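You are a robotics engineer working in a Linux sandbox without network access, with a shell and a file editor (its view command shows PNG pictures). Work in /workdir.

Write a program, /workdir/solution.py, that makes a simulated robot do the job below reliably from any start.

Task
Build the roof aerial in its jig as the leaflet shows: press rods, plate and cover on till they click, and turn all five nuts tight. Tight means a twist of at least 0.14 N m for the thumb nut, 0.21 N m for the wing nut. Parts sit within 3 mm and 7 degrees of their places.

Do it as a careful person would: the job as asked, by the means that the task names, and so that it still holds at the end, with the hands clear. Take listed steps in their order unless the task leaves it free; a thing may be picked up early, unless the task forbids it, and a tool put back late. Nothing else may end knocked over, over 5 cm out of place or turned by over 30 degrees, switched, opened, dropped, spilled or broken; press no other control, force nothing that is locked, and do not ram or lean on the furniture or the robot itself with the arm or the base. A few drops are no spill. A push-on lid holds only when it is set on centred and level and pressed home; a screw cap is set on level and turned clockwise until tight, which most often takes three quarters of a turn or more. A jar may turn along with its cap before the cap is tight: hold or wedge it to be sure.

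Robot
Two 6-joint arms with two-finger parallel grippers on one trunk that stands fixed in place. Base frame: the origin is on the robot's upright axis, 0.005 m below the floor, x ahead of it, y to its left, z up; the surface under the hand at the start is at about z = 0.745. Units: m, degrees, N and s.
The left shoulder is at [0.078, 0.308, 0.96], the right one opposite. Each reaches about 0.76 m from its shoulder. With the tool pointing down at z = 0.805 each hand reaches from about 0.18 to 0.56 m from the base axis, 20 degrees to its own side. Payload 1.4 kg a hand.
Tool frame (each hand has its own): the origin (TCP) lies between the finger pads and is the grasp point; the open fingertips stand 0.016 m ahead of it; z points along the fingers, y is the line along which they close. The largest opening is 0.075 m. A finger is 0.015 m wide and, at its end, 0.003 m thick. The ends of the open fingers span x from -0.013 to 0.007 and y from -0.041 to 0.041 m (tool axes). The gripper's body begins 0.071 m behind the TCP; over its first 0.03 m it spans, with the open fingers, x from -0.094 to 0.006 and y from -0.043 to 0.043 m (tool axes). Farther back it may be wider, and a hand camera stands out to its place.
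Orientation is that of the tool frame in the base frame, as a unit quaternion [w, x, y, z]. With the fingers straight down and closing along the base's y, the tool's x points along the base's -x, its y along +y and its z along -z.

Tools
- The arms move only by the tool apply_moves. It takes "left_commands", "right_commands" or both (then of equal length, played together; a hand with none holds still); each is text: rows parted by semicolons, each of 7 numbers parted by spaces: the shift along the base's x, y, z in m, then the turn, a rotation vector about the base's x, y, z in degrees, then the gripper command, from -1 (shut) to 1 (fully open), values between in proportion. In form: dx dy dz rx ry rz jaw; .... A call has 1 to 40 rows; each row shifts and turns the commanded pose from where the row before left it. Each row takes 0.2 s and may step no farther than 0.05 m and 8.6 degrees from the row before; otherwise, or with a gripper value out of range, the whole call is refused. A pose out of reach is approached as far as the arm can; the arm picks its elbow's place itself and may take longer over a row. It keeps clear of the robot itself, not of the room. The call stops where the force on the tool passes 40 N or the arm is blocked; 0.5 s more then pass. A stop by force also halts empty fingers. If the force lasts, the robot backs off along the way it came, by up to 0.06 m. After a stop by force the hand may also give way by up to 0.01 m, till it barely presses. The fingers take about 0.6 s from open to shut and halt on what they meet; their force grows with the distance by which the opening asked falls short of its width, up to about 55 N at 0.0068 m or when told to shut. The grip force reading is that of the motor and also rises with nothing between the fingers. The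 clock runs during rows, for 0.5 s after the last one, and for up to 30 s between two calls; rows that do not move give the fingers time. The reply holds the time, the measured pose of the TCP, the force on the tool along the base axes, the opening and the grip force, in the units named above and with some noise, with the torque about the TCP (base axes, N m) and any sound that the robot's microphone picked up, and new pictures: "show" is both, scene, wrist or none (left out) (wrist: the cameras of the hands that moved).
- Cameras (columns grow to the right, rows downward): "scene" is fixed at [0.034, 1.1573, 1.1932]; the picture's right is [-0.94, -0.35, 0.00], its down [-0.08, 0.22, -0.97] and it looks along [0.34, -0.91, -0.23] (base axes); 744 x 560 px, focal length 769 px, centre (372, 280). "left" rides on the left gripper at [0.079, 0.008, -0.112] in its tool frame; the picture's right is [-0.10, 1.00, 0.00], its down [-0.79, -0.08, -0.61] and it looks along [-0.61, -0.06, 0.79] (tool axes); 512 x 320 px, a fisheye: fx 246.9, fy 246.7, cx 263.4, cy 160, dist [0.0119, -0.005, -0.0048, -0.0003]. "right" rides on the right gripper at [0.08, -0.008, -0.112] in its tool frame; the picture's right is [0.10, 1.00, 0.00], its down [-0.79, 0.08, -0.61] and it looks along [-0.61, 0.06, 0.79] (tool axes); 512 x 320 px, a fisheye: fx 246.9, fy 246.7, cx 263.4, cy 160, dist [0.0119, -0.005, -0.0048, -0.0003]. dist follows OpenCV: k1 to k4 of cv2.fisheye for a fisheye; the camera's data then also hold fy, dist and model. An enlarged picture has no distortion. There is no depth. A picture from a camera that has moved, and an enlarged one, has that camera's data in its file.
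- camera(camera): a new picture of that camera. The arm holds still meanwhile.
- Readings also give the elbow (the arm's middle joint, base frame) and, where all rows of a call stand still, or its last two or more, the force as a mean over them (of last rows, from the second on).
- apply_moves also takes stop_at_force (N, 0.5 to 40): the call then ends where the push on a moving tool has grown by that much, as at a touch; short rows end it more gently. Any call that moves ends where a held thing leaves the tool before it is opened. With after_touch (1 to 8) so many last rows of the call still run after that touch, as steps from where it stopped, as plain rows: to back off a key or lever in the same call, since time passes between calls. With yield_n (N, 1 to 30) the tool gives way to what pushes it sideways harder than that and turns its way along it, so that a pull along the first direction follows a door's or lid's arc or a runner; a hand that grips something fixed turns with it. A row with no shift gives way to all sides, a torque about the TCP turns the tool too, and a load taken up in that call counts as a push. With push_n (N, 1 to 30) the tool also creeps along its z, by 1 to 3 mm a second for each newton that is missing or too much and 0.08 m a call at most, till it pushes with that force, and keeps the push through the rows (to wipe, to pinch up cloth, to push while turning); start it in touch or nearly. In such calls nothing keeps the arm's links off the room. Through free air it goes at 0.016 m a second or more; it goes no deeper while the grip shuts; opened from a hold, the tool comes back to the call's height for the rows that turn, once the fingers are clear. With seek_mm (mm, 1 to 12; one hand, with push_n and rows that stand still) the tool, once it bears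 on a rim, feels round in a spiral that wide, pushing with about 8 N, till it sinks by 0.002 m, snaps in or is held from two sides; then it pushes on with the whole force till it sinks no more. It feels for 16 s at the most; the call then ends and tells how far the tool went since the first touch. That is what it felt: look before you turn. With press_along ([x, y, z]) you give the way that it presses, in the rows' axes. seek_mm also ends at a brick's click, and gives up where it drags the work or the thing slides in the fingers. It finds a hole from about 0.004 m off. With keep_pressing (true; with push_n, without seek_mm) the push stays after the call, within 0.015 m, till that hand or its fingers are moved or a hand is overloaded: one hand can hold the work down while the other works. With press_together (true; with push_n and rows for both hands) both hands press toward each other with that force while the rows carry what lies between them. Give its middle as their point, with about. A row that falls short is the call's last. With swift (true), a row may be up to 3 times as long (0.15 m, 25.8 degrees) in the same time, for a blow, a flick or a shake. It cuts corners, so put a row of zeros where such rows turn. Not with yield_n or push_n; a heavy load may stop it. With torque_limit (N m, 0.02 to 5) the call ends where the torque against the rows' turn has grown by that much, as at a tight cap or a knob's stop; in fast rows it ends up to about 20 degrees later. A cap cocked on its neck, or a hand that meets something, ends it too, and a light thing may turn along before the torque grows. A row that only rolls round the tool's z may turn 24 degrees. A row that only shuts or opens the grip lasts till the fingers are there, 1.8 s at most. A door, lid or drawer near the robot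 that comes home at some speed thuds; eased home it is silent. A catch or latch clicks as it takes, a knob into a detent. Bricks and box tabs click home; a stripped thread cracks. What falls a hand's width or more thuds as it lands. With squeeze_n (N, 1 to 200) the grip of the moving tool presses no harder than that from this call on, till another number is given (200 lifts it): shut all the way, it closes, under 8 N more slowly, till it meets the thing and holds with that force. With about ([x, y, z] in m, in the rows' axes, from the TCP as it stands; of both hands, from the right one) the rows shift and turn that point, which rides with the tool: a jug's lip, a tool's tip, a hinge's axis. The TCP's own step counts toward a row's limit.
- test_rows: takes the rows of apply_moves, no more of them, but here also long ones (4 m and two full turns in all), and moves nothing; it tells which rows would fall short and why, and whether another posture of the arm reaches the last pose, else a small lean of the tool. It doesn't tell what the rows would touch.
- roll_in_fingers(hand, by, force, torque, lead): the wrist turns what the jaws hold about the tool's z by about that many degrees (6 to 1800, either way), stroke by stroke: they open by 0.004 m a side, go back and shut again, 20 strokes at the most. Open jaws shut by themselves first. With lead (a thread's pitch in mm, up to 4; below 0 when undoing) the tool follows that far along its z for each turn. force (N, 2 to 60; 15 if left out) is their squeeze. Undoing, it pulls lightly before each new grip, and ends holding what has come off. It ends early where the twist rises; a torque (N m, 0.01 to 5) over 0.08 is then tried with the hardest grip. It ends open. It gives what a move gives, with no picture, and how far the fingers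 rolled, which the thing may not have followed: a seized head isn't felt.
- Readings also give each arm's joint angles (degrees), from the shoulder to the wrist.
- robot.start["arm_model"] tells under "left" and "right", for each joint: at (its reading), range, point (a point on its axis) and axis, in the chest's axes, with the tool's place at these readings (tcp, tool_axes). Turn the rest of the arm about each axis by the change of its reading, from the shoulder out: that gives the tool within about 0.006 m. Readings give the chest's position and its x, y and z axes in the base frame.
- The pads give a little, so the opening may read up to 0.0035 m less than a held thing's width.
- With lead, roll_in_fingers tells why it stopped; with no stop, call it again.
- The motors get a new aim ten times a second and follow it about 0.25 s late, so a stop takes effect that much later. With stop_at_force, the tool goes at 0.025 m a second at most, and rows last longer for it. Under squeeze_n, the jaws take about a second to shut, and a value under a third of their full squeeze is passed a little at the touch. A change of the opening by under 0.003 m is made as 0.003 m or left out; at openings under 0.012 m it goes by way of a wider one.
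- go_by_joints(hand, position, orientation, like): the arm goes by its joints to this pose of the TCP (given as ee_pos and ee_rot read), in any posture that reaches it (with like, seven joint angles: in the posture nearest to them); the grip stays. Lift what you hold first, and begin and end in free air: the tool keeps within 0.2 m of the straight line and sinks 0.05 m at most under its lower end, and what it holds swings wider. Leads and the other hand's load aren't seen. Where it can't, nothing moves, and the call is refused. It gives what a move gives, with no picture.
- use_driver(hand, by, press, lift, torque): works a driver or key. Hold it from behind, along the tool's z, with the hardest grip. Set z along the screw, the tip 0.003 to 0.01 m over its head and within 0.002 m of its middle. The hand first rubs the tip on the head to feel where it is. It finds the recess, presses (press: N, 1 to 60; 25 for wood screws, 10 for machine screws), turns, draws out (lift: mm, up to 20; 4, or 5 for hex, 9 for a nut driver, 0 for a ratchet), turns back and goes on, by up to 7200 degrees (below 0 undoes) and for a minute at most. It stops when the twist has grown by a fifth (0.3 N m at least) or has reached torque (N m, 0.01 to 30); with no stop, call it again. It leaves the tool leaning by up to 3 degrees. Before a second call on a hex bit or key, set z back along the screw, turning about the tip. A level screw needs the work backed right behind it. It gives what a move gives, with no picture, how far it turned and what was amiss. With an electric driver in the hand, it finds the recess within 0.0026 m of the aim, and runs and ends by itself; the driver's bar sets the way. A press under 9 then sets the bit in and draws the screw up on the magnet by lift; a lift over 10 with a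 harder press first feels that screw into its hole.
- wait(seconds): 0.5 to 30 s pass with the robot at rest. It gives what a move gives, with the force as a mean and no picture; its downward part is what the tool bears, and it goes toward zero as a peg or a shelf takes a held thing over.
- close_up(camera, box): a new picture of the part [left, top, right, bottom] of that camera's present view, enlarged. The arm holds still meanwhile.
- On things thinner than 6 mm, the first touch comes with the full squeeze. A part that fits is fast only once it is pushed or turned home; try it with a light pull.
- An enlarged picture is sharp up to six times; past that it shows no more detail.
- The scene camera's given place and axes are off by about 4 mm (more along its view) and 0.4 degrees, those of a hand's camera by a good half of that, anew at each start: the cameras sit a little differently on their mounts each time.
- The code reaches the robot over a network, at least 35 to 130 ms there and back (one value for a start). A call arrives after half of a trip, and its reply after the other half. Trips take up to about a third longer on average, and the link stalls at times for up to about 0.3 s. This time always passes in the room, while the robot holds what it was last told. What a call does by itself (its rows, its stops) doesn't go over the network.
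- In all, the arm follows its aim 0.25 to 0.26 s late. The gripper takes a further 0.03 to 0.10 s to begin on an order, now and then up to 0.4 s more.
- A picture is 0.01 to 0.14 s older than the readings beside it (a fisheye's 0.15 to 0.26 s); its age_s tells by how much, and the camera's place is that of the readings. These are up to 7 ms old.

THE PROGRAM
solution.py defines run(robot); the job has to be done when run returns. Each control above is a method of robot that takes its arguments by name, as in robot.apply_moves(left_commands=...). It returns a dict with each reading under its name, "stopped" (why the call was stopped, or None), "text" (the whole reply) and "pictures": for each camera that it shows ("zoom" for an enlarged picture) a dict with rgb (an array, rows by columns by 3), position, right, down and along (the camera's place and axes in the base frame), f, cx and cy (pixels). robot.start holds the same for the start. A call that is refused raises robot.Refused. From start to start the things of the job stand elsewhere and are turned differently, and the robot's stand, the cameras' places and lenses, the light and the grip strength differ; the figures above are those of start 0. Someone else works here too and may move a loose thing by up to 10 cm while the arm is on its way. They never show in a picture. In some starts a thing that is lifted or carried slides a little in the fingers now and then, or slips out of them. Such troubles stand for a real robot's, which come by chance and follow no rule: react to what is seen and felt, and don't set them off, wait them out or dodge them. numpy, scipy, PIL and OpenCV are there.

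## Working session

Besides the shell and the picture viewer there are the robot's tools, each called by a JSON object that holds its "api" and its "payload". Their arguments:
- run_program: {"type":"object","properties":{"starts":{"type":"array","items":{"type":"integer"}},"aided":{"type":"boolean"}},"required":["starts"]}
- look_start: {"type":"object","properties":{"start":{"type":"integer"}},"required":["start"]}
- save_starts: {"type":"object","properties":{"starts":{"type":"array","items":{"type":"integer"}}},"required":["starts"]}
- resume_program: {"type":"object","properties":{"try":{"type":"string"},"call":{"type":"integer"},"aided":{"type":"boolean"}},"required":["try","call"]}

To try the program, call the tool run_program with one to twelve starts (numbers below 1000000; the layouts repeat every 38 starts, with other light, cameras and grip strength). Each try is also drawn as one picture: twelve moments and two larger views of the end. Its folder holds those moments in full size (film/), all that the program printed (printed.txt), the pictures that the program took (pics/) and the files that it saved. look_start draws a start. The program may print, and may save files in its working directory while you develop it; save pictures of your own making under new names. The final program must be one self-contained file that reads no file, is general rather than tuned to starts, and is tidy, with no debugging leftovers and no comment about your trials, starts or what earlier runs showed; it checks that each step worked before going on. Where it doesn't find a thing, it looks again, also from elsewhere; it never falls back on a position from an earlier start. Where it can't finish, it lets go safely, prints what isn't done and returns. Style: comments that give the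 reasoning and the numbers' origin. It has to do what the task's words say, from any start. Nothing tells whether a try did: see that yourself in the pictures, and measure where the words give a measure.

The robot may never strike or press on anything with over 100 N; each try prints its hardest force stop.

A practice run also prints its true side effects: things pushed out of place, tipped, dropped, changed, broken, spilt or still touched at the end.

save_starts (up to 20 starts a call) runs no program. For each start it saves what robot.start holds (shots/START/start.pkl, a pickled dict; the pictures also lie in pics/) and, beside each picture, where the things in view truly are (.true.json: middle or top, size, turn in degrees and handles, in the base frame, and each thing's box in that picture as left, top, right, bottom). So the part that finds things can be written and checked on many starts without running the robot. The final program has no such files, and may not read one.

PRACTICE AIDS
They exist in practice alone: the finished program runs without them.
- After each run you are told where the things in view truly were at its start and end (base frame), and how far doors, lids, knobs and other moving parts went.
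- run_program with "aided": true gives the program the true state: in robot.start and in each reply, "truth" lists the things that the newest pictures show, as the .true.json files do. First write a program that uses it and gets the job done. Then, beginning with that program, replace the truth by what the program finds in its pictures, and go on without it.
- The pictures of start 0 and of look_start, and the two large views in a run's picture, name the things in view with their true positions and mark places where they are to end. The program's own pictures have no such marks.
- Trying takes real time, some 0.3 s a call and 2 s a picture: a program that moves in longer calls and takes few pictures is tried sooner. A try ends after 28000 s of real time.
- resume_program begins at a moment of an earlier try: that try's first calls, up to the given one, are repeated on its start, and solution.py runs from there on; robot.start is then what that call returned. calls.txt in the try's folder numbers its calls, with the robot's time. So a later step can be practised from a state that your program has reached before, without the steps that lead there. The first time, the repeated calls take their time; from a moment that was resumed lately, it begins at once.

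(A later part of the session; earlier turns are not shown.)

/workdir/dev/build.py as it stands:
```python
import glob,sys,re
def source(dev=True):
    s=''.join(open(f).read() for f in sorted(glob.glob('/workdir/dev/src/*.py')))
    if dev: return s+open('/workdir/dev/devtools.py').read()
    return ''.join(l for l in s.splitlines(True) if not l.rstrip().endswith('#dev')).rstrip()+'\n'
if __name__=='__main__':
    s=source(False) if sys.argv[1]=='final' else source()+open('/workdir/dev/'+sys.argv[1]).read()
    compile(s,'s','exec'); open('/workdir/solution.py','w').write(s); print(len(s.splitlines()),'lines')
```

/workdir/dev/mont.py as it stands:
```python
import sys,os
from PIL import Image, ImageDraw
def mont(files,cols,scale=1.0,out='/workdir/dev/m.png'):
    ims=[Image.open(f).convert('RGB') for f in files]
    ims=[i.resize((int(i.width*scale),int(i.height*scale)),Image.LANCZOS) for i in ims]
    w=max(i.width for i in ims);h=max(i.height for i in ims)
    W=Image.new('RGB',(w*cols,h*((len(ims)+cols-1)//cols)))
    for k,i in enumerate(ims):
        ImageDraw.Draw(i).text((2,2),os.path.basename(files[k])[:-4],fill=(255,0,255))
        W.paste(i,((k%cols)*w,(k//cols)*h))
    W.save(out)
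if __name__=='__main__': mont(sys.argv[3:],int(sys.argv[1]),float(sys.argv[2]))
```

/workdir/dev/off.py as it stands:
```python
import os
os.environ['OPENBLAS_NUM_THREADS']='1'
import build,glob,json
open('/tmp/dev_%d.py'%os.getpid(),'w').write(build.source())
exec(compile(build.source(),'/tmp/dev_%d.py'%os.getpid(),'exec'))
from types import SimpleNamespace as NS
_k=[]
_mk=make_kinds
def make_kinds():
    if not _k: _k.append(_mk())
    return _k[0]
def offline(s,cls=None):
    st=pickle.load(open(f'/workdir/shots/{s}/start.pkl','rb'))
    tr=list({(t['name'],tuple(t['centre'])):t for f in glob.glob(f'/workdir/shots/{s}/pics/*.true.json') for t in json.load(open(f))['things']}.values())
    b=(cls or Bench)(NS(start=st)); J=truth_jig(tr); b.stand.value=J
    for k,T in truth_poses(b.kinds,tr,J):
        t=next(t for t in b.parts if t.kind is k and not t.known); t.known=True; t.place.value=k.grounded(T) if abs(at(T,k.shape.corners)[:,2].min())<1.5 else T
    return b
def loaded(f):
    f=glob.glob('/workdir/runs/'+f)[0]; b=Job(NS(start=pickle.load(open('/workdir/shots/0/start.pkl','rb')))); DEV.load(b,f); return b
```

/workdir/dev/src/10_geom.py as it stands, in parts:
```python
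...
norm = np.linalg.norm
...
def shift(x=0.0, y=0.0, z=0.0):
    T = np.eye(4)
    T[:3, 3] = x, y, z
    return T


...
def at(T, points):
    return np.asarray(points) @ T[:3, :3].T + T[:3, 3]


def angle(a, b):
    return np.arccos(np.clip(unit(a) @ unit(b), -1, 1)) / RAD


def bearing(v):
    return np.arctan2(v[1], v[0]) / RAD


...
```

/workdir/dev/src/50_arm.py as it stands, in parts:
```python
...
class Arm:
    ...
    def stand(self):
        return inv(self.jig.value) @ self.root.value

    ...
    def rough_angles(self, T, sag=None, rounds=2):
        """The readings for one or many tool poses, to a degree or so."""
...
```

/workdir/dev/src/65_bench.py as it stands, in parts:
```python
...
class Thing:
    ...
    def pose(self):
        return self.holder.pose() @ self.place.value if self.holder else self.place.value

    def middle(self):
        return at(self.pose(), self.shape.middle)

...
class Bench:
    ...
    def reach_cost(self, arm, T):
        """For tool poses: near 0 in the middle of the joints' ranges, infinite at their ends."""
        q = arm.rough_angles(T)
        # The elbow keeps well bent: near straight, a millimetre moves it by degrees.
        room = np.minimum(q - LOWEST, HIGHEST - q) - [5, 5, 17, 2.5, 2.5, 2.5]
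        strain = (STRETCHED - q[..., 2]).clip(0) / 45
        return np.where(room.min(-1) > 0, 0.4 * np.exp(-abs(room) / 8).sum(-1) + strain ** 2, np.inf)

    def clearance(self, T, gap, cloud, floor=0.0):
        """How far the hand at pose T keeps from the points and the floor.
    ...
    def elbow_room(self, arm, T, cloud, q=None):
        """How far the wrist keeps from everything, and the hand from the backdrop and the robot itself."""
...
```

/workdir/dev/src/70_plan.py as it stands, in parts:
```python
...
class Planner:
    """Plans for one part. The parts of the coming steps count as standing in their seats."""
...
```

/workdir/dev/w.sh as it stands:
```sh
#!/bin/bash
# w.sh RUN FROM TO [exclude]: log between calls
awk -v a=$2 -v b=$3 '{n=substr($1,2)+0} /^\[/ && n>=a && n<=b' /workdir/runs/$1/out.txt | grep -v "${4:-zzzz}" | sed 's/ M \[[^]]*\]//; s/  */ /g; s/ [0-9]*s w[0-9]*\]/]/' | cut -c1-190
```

```bash
cd /workdir/dev; ./w.sh 043_start7 339 372 'swing\|settle\|jig' | cut -c1-170; grep "part long" ../runs/043_start7/out.txt
```

```text
[339] lift [array([0., 0., 3.]), array([ 0., 0., 41.])] -0.4
[341] fit 153 l medium rod sc 0.8 len 274 d [-0.1 0.2 0.2] [0. 0.1 0.2] sur 1.03
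[341] fit 154 l medium rod sc 0.79 len 272 d [ 0.1 -0.1 -1. ] [-0.2 0.1 0.6] sur 0.48
[341] end [-0.4 -0.2 1.2 -0.3 0.1 0.4]
[341] DONE medium rod [0.4 1.2 0.5]
[341] STEP 5 long rod
[341] plan long rod 1.29 left final [-84.9 378.1 -0. ] -> [ 0. 89.6 36. ] up 0 0 w 16.0 tip [-0. 0. 14.5] lean 0 0
[341] plan long rod 5.22 left via [222.5 334.9 8. ] -> [ 25. 432. 1.7] up 90 12 w 7.99 tip [-4.2 26. 18. ] lean 20 58
[343] fit 155 l long rod sc 0.53 len 258 d [ 1. 1.1 -0.1] [ 0.1 -0.3 -0.2] sur None
[343] blob 156 [-85. 378.] 0 None [('long rod', 0.53, 260, 92, 0)]
[343] MISHAP it has moved
[343] aim left [-84.9 378.2 8. ] -0.26 [ 29.3 3.7 119.6 59.2 2.7 -23.7] 0.0
[347] blob 158 [-81. 378.] 0 None [('long rod', 0.56, 259, 94, 0)]
[348] blob 159 [-81. 378.] 115 None [('long rod', 0.56, 259, 95, 0)]
[349] blob 160 [-88. 302.] 115 None [('long rod', 0.08, 298, 0, 21)]
[349] aim left [-84.9 378.2 8. ] -0.26 [ 28.7 9. 123.5 50.1 2.6 -23. ] 0.0
[353] blob 162 [-80. 379.] 0 None [('long rod', 0.61, 235, 95, 0)]
[354] blob 163 [-80. 379.] 74 None [('long rod', 0.56, 253, 95, 0)]
[354] aim left [-130. 390. 62.] -0.2 [ 36.2 -6.9 117.1 72. 3.3 -30.5] 0.0
[358] blob 165 [-79. 378.] 0 None [('long rod', 0.55, 271, 93, 0)]
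[359] blob 166 [-156. 299.] 154 None [('long rod', 0.1, 304, 0, 0)]
[360] blob 167 [-79. 378.] 154 None [('long rod', 0.56, 310, 94, 0)]
[361] blob 168 [-95. 258.] 154 None [('long rod', 0.09, 297, 0, 0)]
[361] aim left [-15. 390. 62.] -0.19 [ 26.6 16.1 92.5 74. 2.4 -20.9] 0.0
[365] blob 170 [-81. 378.] 0 None [('long rod', 0.77, 190, 99, 79), ('medium rod', 0.24, 188), ('short rod', 0.23, 186)]
[365] plan long rod 1.3 left final [-85.4 378. 0. ] -> [ 0. 89.6 36. ] up 1 0 w 16.0 tip [-0. 0. 14.5] lean 1 0
[365] plan long rod 5.21 left via [222.6 334.9 8. ] -> [ 25. 432. 1.7] up 90 12 w 7.99 tip [-4.2 26. 18. ] lean 20 58
[367] fit 171 l long rod sc 0.53 len 258 d [1.7 0.4 0. ] [ 0.2 -0.3 -0.2] sur None
[367] blob 172 [-85. 378.] 0 None [('long rod', 0.53, 260, 92, 0)]
[367] MISHAP it has moved
[367] aim left [-85.4 378.1 8. ] -0.26 [ 29.4 3.7 119.7 59.2 2.7 -23.7] 0.0
[371] blob 174 [-81. 378.] 0 None [('long rod', 0.56, 259, 95, 0)]
[372] blob 175 [-81. 378.] 75 None [('long rod', 0.56, 259, 96, 0)]
[81 89s w160] part long rod (array([-85.3, 378.1,  13. ]), 'z0 -0.1 tilt 0 yaw -180')
[81 89s w160] part long rod (array([210.1, 340.4,   8. ]), 'z0 -0.1 tilt 90 yaw 65')
```

```bash
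cd /workdir/dev; python mont.py 3 0.75 ../runs/043_start7/f0343_155* ../runs/043_start7/f0347_158* ../runs/043_start7/f0365_170* ../runs/043_start18/f0087_054* ../runs/043_start18/f0094_055* ../runs/043_start18/f0102_060*
```

```text
(no output)
```

View /workdir/dev/m.png

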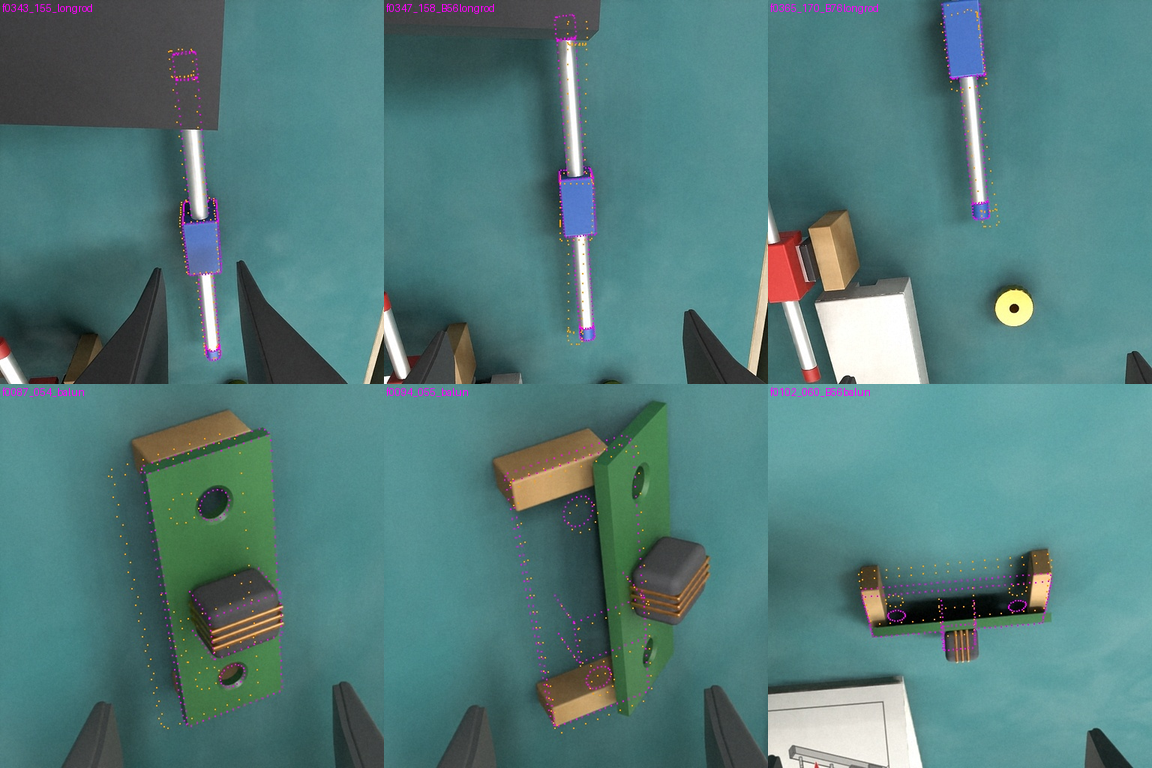

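```bash
cd /workdir/dev; ./w.sh 043_start18 83 93 'part ' | cut -c1-170; echo; ./w.sh 043_start18 478 492 | cut -c1-170; echo; ./w.sh 043_start0 264 280 'jig' | cut -c1-170; grep -n "def balun_shape" -A7 src/25_parts.py; grep -h "   gap" -B2 ../runs/04[0-3]*/out.txt | grep settle | awk 'NR%2==0' | tr -d '[]' | awk '{d=sqrt($6*$6+$7*$7); n++; if(d>1.5)a++; if(d>2.5)b++; if($8>1.2)c++; if($8<-1.2)e++} END{print n,a,b,c,e}'
```

```text
[83] blob 53 [ 20. -430.] 93 None [('reflector', 0.74, 657, 98, 0), ('balun', 0.46, 317), ('strap', 0.44, 402)]
[83] STEP 0 short rod
[83] plan medium rod 1.61 left final [-83.7 340.4 0. ] -> [ 0. 127.6 36. ] up 0 0 w 16.0 tip [-0. -1.9 14.8] lean 20 20
[83] plan medium rod 2.21 left final [ 85.2 377.9 0. ] -> [ 0. 127.6 36. ] up 1 0 w 16.0 tip [-0. -2.8 15.2] lean 30 30
[83] plan plate 2.39 left final [-113.8 257.3 0. ] -> [ 0. -4.1 36. ] up 0 0 w 50.0 tip [-0. -1.4 13.2] lean 20 20
[83] plan balun NONE [134.7 239.9 9.2 0.3 -0.1 0.2]
[83] plan balun 7.45 left via [134.7 239.9 9.2] -> [-135. 162. 6.] up 0 0 w 22.74 tip [-0.2 -3.2 4.3] lean 26 26
[83] swing right 1 22
[85] swing left 1 22
[87] fit 54 l balun sc 0.7 len 315 d [ 5.3 -0.5 1.6] [-0.2 -0.6 -0.4] sur 3.37
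[88] settle 0 [1.8 0.4 0.3]
[89] settle 0 [-0.5 -0.4 0.3]
[90] gap 13.7 22.74 59.6
[92] MISHAP the fingers missed it
[92] plan balun NONE [136.5 240. 8.2 0.2 -0.4 -0.1]
[92] plan balun 7.54 left via [136.5 240. 8.2] -> [-135. 162. 6.] up 0 0 w 22.74 tip [-0.2 -3.2 4.3] lean 26 26
[92] swing left 1 22

[478] !! apply_moves ['heard: snap']
[478] pressed 16 ['snap'] [-3.6 0.6 -5.2] [0.1, 0.2, 15.5]
[480] lift [array([0., 0., 3.]), array([ 0., 0., 41.])] -0.43
[482] fit 215 l jig sc 0.8 len 219 d [ 0.1 0.2 -0.6] [-0. -0.1 -0. ] sur 0.86
[482] fit 216 l short rod sc 0.79 len 260 d [-0.2 0.1 -0. ] [ 0.1 -0. 0.1] sur 0.69
[482] fit 217 l medium rod sc 0.79 len 180 d [-0.3 -0.1 -1.2] [0.1 0.2 0.1] sur 0.55
[482] end [-0.3 -0.3 0.4 0.1 -0. 0.1]
[482] DONE medium rod [0.4 0.4 0.2]
[482] STEP 3 medium rod
[482] plan thumb nut NONE [134.7 55.3 -0. -0.2 -0.2 0.5]
[482] plan thumb nut 7.01 left via [134.7 55.3 -0. ] -> [-25. 402. 0.] up 0 0 w 22.17 tip [-1. -0.6 11.5] lean 39 39
[482] swing left 1 22
[484] fit 218 l thumb nut sc 0.78 len 169 d [-0.2 -0.2 -0. ] [-0. 0.1 -1.4] sur 0.36
[485] settle 0 [-0.3 0.2 1.4]
[486] settle 0 [-0.5 -1. -0.6]
[487] gap 0.0 22.17 45.2
[489] MISHAP the fingers missed it
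[489] plan thumb nut NONE [134.7 55.3 -0. -0.2 -0.1 0.2]
[489] plan thumb nut 7.0 left via [134.7 55.3 -0. ] -> [-25. 402. 0.] up 0 0 w 22.17 tip [-1. -0.6 11.5] lean 39 39
[489] swing left 1 22
[491] fit 219 l thumb nut sc 0.3 len 167 d [ 7.1 -11.1 0.7] [ 0.2 0.2 -0. ] sur None
[491] blob 220 [135. 55.] 0 None [('thumb nut', 0.2, 167, 37, 0), ('thumb nut', 0.04, 170)]
[491] MISHAP it has moved
[491] aim left [134.7 55.3 8. ] 0.16 [-28.5 47.9 69.3 26.8 15.7 17.2] 0.0
[491] swing left 1 22

[265] fit 122 l short rod sc 0.81 len 199 d [ 0.1 -0.4 -0. ] [ 0. -0.1 0. ] sur 1.09
[265] fit 123 l short rod sc 0.79 len 283 d [-0.5 -0.1 -0.3] [0.2 0.4 0. ] sur 0.57
[265] end [ -1. -0.1 1.7 0.7 -0.3 180. ]
[265] DONE short rod [0.9 1.7 0.5]
[265] STEP 2 medium rod
[265] plan thumb nut 1.64 right final [-79. 80.8 0. ] -> [-21. -4.1 65. ] up 0 0 w 22.34 tip [ 0.9 -0.5 8.7] lean 20 20
[265] plan thumb nut 2.11 right via [-79. 80.8 0. ] -> [ -85. -258. 0.] up 0 0 w 22.34 tip [0. 0. 8.5] lean 0 0
[265] swing left 1 22
[267] swing right 1 22
[269] fit 124 r thumb nut sc 0.71 len 138 d [ 0.1 -1.9 -0.3] [-0.1 -0.2 2.5] sur 2.19
[270] settle 0 [-0.9 1.2 0.7]
[274] settle 2 [-0. 0.4 0.9]
[275] gap 0.0 22.34 42.3
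[277] MISHAP the fingers missed it
[277] plan thumb nut 1.65 right final [-78.9 80.4 -0.1] -> [-21. -4.1 65. ] up 0 0 w 22.34 tip [ 0.9 -0.5 8.7] lean 20 20
[277] plan thumb nut 2.11 right via [-78.9 80.4 -0.1] -> [ -85. -258. 0.] up 0 0 w 22.34 tip [0. 0. 8.5] lean 0 0
[277] swing right 1 22
[279] fit 125 r thumb nut sc 0.19 len 139 d [ 0.9 -1.2 0. ] [ 0. -0.1 0.4] sur None
[279] blob 126 [-79. 80.] 0 None [('thumb nut', 0.0, 98, 0, 0)]
[279] MISHAP it has moved
[279] aim left [-78.9 80.4 8. ] -0.02 [-49. 42.5 66. 59.8 13. 47. ] 0.0
[279] swing right 1 22
94:def balun_shape():
95-    return Shape([box(12, 31, (0, 3)), box(8, 5.7, (3, 14), bevel=2, weight=0.3)],
96-                 [hole((0, 21 * s, 3), 3) for s in SIDES])
97-
98-
99-def thumb_nut_shape():
100-    return Shape([tube((0, 0, 7), (0, 0, 16), 11.2, bevel=0.7), tube((0, 0, 0), (0, 0, 7), 7.4)],
101-                 [hole((0, 0, 16), 2.5)], spacing=1)
331 17 4 12 19
```

```bash
cd /workdir/dev; grep -n "STEP 1[5-9]" ../runs/043_start7/out.txt; ./w.sh 043_start7 1085 1135 'swing\|settle' | cut -c1-150 | tail -52
```

```text
1104:[979 1169s w2018] STEP 15 wing nut
1157:[1015 1223s w2131] STEP 16 saddle
1181:[1039 1251s w2193] STEP 17 strap
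1207:[1060 1279s w2240] STEP 18 wing nut
[1087] sink 6 [-0.3 -0.5 18. -0. -0.2 0.1] F [-0.2, 0.8, 9.1] gap 2.0
[1090] fit 567 r jig sc 0.71 len 75 d [ 0.6 -0.2 -0. ] [ 0. -0. 0.] sur 1.09
[1090] fit 568 r strap sc 0.81 len 291 d [ 0.5 -0.4 0. ] [-0.1 -0.2 -0.1] sur 2.06
[1090] fit 569 r saddle sc 0.82 len 110 d [ 0.1 -0.1 -0. ] [-0.1 -0. -0. ] sur 0.79
[1090] fit 570 r wing nut held sc 0.66 len 46 d [-0.1 -0.1 0.1] [ 0.6 -1. 0.3] sur 1.12
[1090] seen [-1. -0.4 18.6 -0. -0.2 0.2] F [0.0, 0.3, 2.3] gap 2.0
[1096] sink 6 [-0.9 -0.4 17.8 -0.1 -0. 0.1] F [2.1, 2.4, 9.2] gap 2.0
[1099] fit 571 r jig sc 0.73 len 74 d [-0.4 0.2 -0.1] [ 0. -0. -0.] sur 0.9
[1099] fit 572 r strap sc 0.82 len 311 d [-0.1 0.1 -0.1] [-0.1 -0.1 0. ] sur 0.68
[1099] fit 573 r saddle sc 0.81 len 116 d [-0. -0. -0.1] [-0.1 0. 0. ] sur 0.37
[1099] fit 574 r wing nut held sc 0.65 len 46 d [-0.1 -0.1 0.1] [-0.9 1.4 0.1] sur 1.07
[1099] seen [ 0.7 -0.4 18.5 -0.1 0.1 -0. ] F [-2.0, -1.0, 1.9] gap 2.0
[1105] sink 6 [ 0.6 -0.6 17.5 -0. -0.2 -0.1] F [-0.2, 1.0, 9.7] gap 2.0
[1108] fit 575 r jig sc 0.73 len 76 d [0.3 0.3 0.3] [ 0. -0. -0.] sur 1.08
[1108] fit 576 r strap sc 0.81 len 309 d [ 0.2 -0. 0.1] [-0. -0.1 -0.1] sur 0.88
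[1108] fit 577 r saddle sc 0.82 len 113 d [ 0.1 0. -0. ] [-0. -0. -0.1] sur 0.34
[1108] fit 578 r wing nut held sc 0.67 len 48 d [-0.8 -0.4 -0.7] [-0.6 1.3 -0.1] sur 3.07
[1108] seen [ 0. -1.2 18.5 -0.3 0.1 0.1] F [1.2, 0.6, 4.3] gap 2.0
[1114] sink 6 [-0.8 -0.5 17.3 -0.3 -0.1 0.1] F [0.3, -0.5, 8.4] gap 2.0
[1117] fit 579 r jig sc 0.74 len 72 d [ 0. 0.3 -0. ] [ 0. -0. -0.] sur 0.61
[1117] fit 580 r strap sc 0.81 len 302 d [ 0.1 0.1 -0.1] [-0.1 -0.1 -0. ] sur 0.5
[1117] fit 581 r saddle sc 0.82 len 114 d [ 0. -0. -0.1] [-0. -0. -0.] sur 0.36
[1117] fit 582 r wing nut held sc 0.64 len 48 d [-0.4 -0.2 -0.7] [0.2 0.4 0.1] sur 0.76
[1117] seen [-1.1 -0.3 18. -0.2 0.2 0.1] F [2.1, 0.7, 5.4] gap 2.0
[1123] sink 6 [-1.1 -0.8 17.1 0.1 -0. -0.2] F [1.2, 0.8, 11.9] gap 2.0
[1126] fit 583 r jig sc 0.72 len 77 d [-0.3 0.1 -0.2] [ 0. -0. -0.] sur 0.73
[1126] fit 584 r strap sc 0.81 len 293 d [-0.2 -0.1 -0.3] [-0. -0.1 -0.1] sur 1.12
[1126] fit 585 r saddle sc 0.82 len 120 d [-0. -0.1 -0.1] [-0. -0. -0.] sur 0.45
[1126] fit 586 r wing nut held sc 0.65 len 48 d [ 0.3 0.1 -0.4] [ 1.1 -2.2 0.2] sur 1.38
[1126] seen [-2.5 -1.3 17.8 -0. 0.1 -0.1] F [0.1, 0.2, 1.7] gap 2.0
[1132] sink 6 [-2.1 -1. 17.2 -0.4 0.4 0.1] F [-0.7, -0.5, 10.2] gap 2.0
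[1135] fit 587 r jig sc 0.75 len 67 d [-0.1 0.9 0.3] [ 0. -0. 0.] sur 1.85
[1135] fit 588 r strap sc 0.82 len 283 d [0.1 0.4 0.1] [-0.1 -0.1 0. ] sur 1.31
[1135] fit 589 r saddle sc 0.81 len 123 d [ 0. 0.1 -0. ] [-0. 0. 0.] sur 0.43
[1135] fit 590 r wing nut held sc 0.65 len 48 d [ 0.1 0.1 -0.1] [ 0.2 1. -0.1] sur 1.04
[1135] seen [-3.5 -2.2 14.9 -0.4 0.5 0.1] F [-0.6, -1.0, 1.0] gap 2.0
```

```bash
cd /workdir/dev; ./w.sh 043_start7 1060 1080 'swing\|jig\|saddle' | cut -c1-150; ./w.sh 043_start7 1176 1201 'swing\|jig\|saddle\|strap' | cut -c1-150; ./w.sh 043_start0 280 300 'swing\|jig' | head -8;  ./w.sh 043_start18 492 520 'swing\|jig' | head -8; python mont.py 4 0.7 ../runs/043_start7/f106[1-9]*wing* ../runs/043_start7/f107*wing* ../runs/043_start7/f1090*wing* ../runs/043_start0/f0269* ../runs/043_start18/f0484* ../runs/043_start18/f0491_219*
```

```text
[1060] fit 551 r strap sc 0.78 len 365 d [ 0. -0.2 -0.1] [-0.3 0.6 0.2] sur 0.39
[1060] end [-0.9 -0.8 1.2 -0.4 0.7 0.2]
[1060] DONE strap [1.1 1.2 0.8]
[1060] STEP 18 wing nut
[1060] plan wing nut 1.42 right final [-137.2 -269.9 0. ] -> [ 0. -194.1 71. ] up 0 0 w 13.4 tip [0. 0. 2.5] lean 0 0
[1060] plan wing nut 4.35 left via [123.5 427.1 6.7] -> [ -65. -228. 3.8] up 88 35 w 32.6 tip [ 0. 3.5 12. ] lean 28 25
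[1062] fit 552 r wing nut sc 0.61 len 194 d [ 0.9 -0.4 0.8] [-0.5 0.1 -0.2] sur None
[1062] blob 553 [-137. -270.] 0 None [('wing nut', 0.68, 193, 68, 0), ('wing nut', 0.6, 194)]
[1063] settle 0 [-0.3 0.5 0.6]
[1065] settle 1 [-0.8 -0.2 0.8]
[1066] gap 12.3 13.4 55.3
[1066] lift [array([0., 0., 3.]), array([ 0., 0., 41.])] -0.4
[1068] fit 554 r wing nut held sc 0.64 len 46 d [-0.4 -0.2 -1.4] [ 0.8 -3.9 0.2] sur 1.72
[1070] fit 556 r strap sc 0.78 len 304 d [-0.6 -0.3 -0. ] [-0. -0.9 -0.1] sur 1.63
[1070] fit 558 r wing nut held sc 0.62 len 46 d [0.2 0. 0.1] [ 0.2 0.3 -0.1] sur 0.83
[1072] fit 560 r strap sc 0.81 len 297 d [ 1.1 -1.2 0.3] [ 0.1 -0.6 -0.4] sur 6.21
[1072] fit 562 r wing nut held sc 0.63 len 46 d [-0.1 -0.1 0.1] [ 0.9 -1.5 0. ] sur 1.39
[1072] seen [-0.6 0.8 18.9 0.3 -0.4 0. ] F [3.0, 2.0, 3.0] gap 2.0
[1077] settle 4 [-1.1 0.9 5. ]
[1078] sink 6 [-0.5 0.7 17.7 0.4 -0.1 0. ] F [-1.5, 0.4, 6.8] gap 2.0
[1176] settle 4 [-3.5 -2.2 -0.5]
[1177] sink 6 [-2.2 -1.4 12.1 -0.4 0.8 -0.2] F [-0.2, -0.9, 4.4] gap 2.0
[1178] MISHAP it doesn't go on
[1180] fit 607 r wing nut held sc 0.65 len 48 d [ 0. 0.2 -1.1] [ 1.7 -0.3 -0.1] sur 1.37
[1184] settle 1 [-1.7 -0.9 6. ]
[1184] down [-1.7 -0.9 6. -0.5 0.1 -0.1] F [-0.3, 0.0, 3.9] gap 2.0
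[1187] fit 608 r wing nut sc 0.65 len 193 d [-2.2 2. 0.3] [-0.1 0.2 -1. ] sur 1.84
[1187] plan wing nut 1.03 right final [ 62.8 -246.1 0. ] -> [ 0. -194.1 71. ] up 0 0 w 32.6 tip [ 0. 0. 10.] lean 0 0
[1187] plan wing nut 4.39 left via [123.5 427.1 6.7] -> [-145. -158. 3.8] up 88 35 w 32.6 tip [ 0. 1.5 12.7] lean 38 15
[1189] fit 609 r wing nut sc 0.69 len 174 d [-0.8 1.1 0.1] [-0.1 -0.1 -0. ] sur 1.78
[1190] settle 0 [-2.4 1.3 -2.8]
[1194] settle 2 [-0.1 -0.3 -2.5]
[1195] gap 31.8 32.6 55.5
[1195] lift [array([0., 0., 3.]), array([ 0., 0., 41.])] -0.4
[1197] fit 610 r wing nut held sc 0.75 len 134 d [-2.2 -0.2 1.7] [-0. -1.3 0. ] sur 2.24
[1199] fit 614 r wing nut held sc 0.75 len 134 d [-0.4 0.4 0.8] [-0. -0.4 0.2] sur 0.96
[1201] fit 618 r wing nut held sc 0.73 len 134 d [-0.3 0.3 0.8] [-0.1 -0.1 0.1] sur 0.83
[1201] seen [-0.4 -0.1 11.9 -0.1 0.1 -0.1] F [-0.5, -0.7, 0.2] gap 31.8
[1201] Traceback (most recent call last):
[285] blob 128 [-12. 6.] 17 None [('thumb nut', 0.79, 159, 99, 0), ('washer', 0.46, 142), ('balun', 0.34, 263)]
[285] plan medium rod 1.64 left final [-85.1 340.4 -0. ] -> [ 0. 203.6 36. ] up 0 0 w 16.0 tip [-0. -1.9 14.8] lean 20 20
[285] plan medium rod 6.05 left via [ 0.2 466.4 8.1] -> [-35. 422. 1.7] up 90 12 w 7.99 tip [-4.2 51. 18. ] lean 20 58
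[285] plan medium rod 1.9 left final [ 85.5 377.5 0. ] -> [ 0. 203.6 36. ] up 0 0 w 16.0 tip [-0. -1.9 14.8] lean 20 20
[287] fit 129 l medium rod sc 0.81 len 304 d [0.2 0.2 0. ] [-0.3 0.5 0. ] sur 1.11
[288] settle 0 [-0.5 -0.4 1.3]
[290] settle 1 [-1.1 -0.1 -0.6]
[291] gap 15.1 16.0 55.0
[495] blob 222 [148. 236.] 45 None [('balun', 0.5, 296, 72, 15), ('thumb nut', 0.4, 169)]
[496] blob 223 [179. 39.] 11 None [('thumb nut', 0.44, 167, 68, 0), ('balun', 0.37, 307)]
[496] aim left [134.7 55.3 8. ] 0.23 [-25.1 55. 61.7 25.1 7.9 7.2] 0.0
[500] blob 225 [148. 233.] 45 None [('balun', 0.57, 279, 73, 9), ('thumb nut', 0.54, 170)]
[501] blob 226 [180. -54.] 134 None [('balun', 0.59, 303, 94, 0), ('thumb nut', 0.12, 174)]
[502] blob 227 [180. 179.] 14 None [('balun', 0.44, 311, 96, 0), ('thumb nut', 0.32, 175)]
[502] aim left [100. 130. 62.] 0.1 [-20.7 36.7 72.5 38.2 9.7 11.6] 0.0
[506] blob 229 [140. 239.] 37 None [('balun', 0.39, 315), ('thumb nut', 0.31, 164, 66, 7)]
```

View /workdir/dev/m.png

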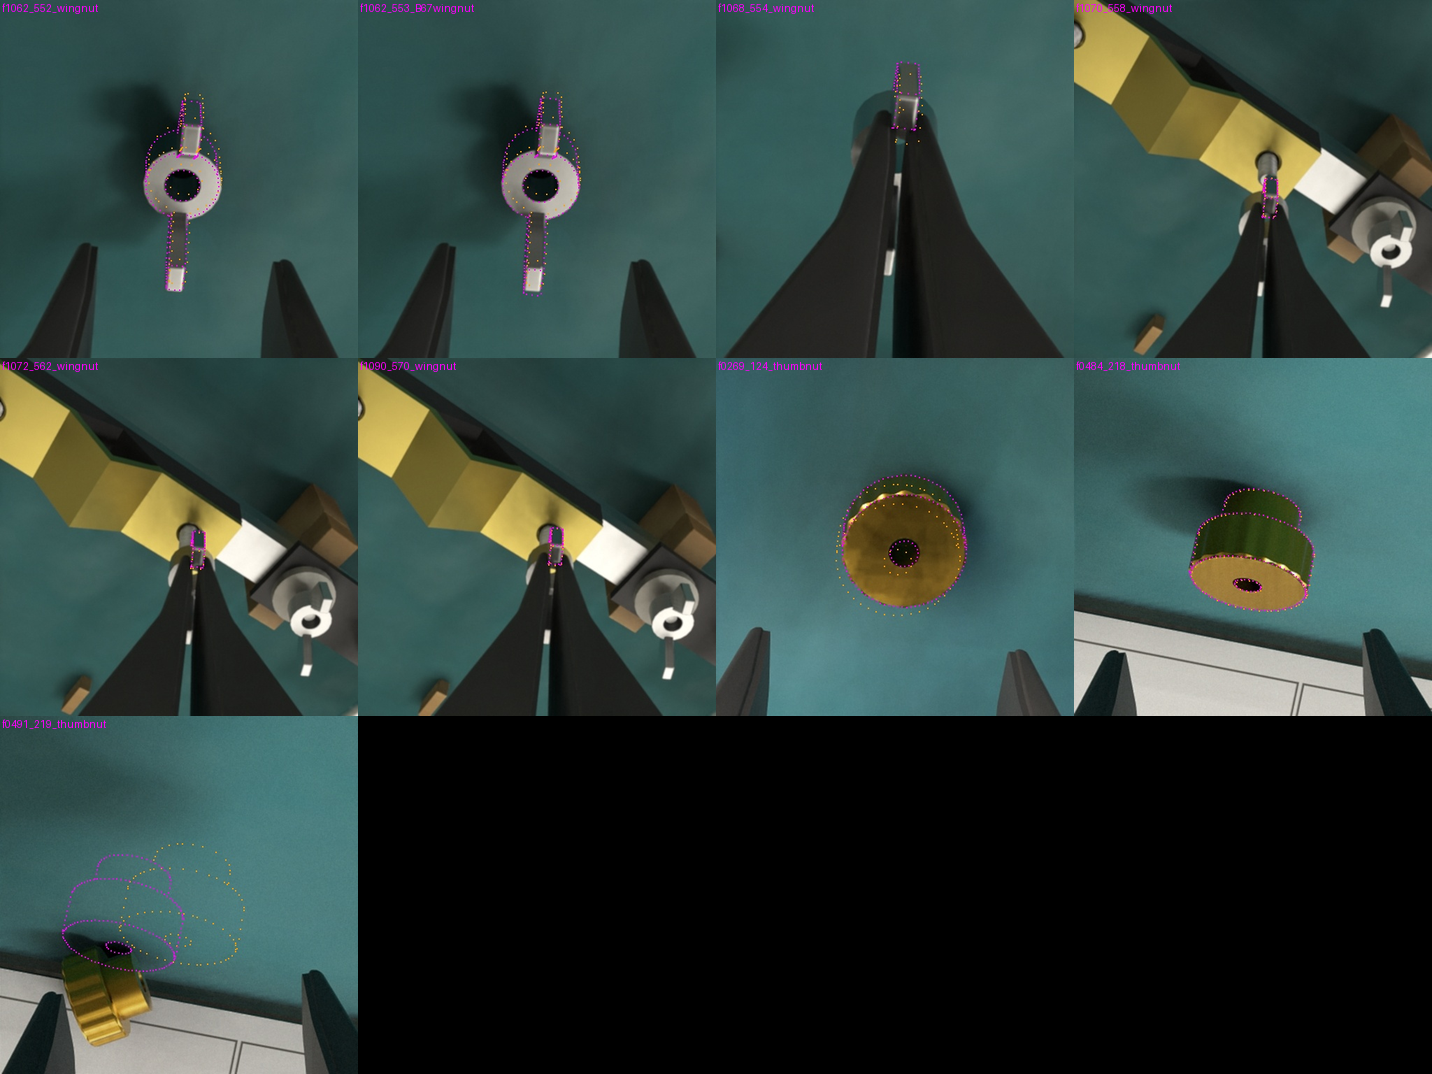

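```bash
cd /workdir/dev; cat > t57.py <<'E'
from off import *
b=loaded('043_start18/state_s*')
for xy in [(135,240),(135,55)]:
    t=min(b.parts,key=lambda t:norm(t.middle()[:2]-xy)); P=t.pose(); p=Planner(b,t); arm=b.arms[0]
    print(t.kind.name,[(round(norm((t.middle()-a.stand()[:3,3])[:2])),round(bearing(t.middle()-a.stand()[:3,3]))) for a in b.arms])
    for g in p.grips:
        T=P@g.T; lean=angle(T[:3,2],-Z)
        if lean>55: continue
        q=arm.rough_angles(T)
        if q[2]>17 and abs(q[5])<125:
            print('  w %.1f lean %.0f dir %.0f'%(g.width,lean,bearing(T[:3,2])),'tip',at(g.T,Z*16),q,'rc %.1f %.1f'%(b.reach_cost(arm,T),b.reach_cost(arm,shift(0,0,38)@T)),'clear %.1f %.1f'%(b.clearance(T,g.width,p.cloud),b.clearance(T@shift(0,0,-38),g.width+14,p.cloud)),'elbow %.0f'%b.elbow_room(arm,T,p.cloud))
E
python t57.py
```

```text
balun [(612, -1), (817, 46)]
  w 11.4 lean 30 dir 1 tip [1.6 0.  6.2] [-5.8 74.4 35.5 41.7  1.8 -0.5] rc 0.9 inf clear 12.2 45.0 elbow 50
  w 11.4 lean 50 dir 0 tip [1.5 0.  7.7] [-6.1 57.  81.1 -6.6  2.5 -0.8] rc 0.0 0.0 clear -16.4 16.8 elbow 52
  w 11.4 lean 40 dir 1 tip [1.3 0.  7.5] [-6.  62.1 64.2 15.3  2.2 -0.6] rc 0.0 0.0 clear -3.8 33.9 elbow 51
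  w 11.4 lean 30 dir 1 tip [1.  0.  7.3] [-5.8 74.  36.  41.6  1.8 -0.5] rc 0.9 inf clear 13.2 46.0 elbow 51
thumb nut [(643, -18), (697, 35)]
  w 22.3 lean 50 dir -59 tip [ 1.1 -2.   9.6] [-14.9  75.9  41.8  25.2 -34.7 -38. ] rc 0.6 0.6 clear 2.7 -7.7 elbow 20
  w 22.3 lean 50 dir -29 tip [ 2.  -1.1  9.6] [-19.9  65.3  65.7   1.   -9.9 -10.7] rc 0.0 0.0 clear -19.6 -3.4 elbow 32
  w 22.3 lean 40 dir -30 tip [ 1.7 -1.   9.2] [-20.5  72.9  44.   25.1  -7.9 -11.9] rc 0.5 0.6 clear -12.4 8.9 elbow 32
  w 22.4 lean 50 dir 0 tip [ 2.3 -0.   9.6] [-25.8  66.4  62.9   4.3  17.4  13. ] rc 0.0 0.0 clear -8.6 12.0 elbow 49
  w 22.4 lean 40 dir 0 tip [ 1.9 -0.   9.2] [-24.7  74.6  40.4  28.5  13.8  14.7] rc 0.6 0.8 clear -4.2 34.0 elbow 48
  w 22.3 lean 50 dir 30 tip [2.  1.1 9.6] [-30.2  85.8  20.4  42.3  40.2  42.6] rc inf inf clear -18.6 -7.4 elbow 32
```

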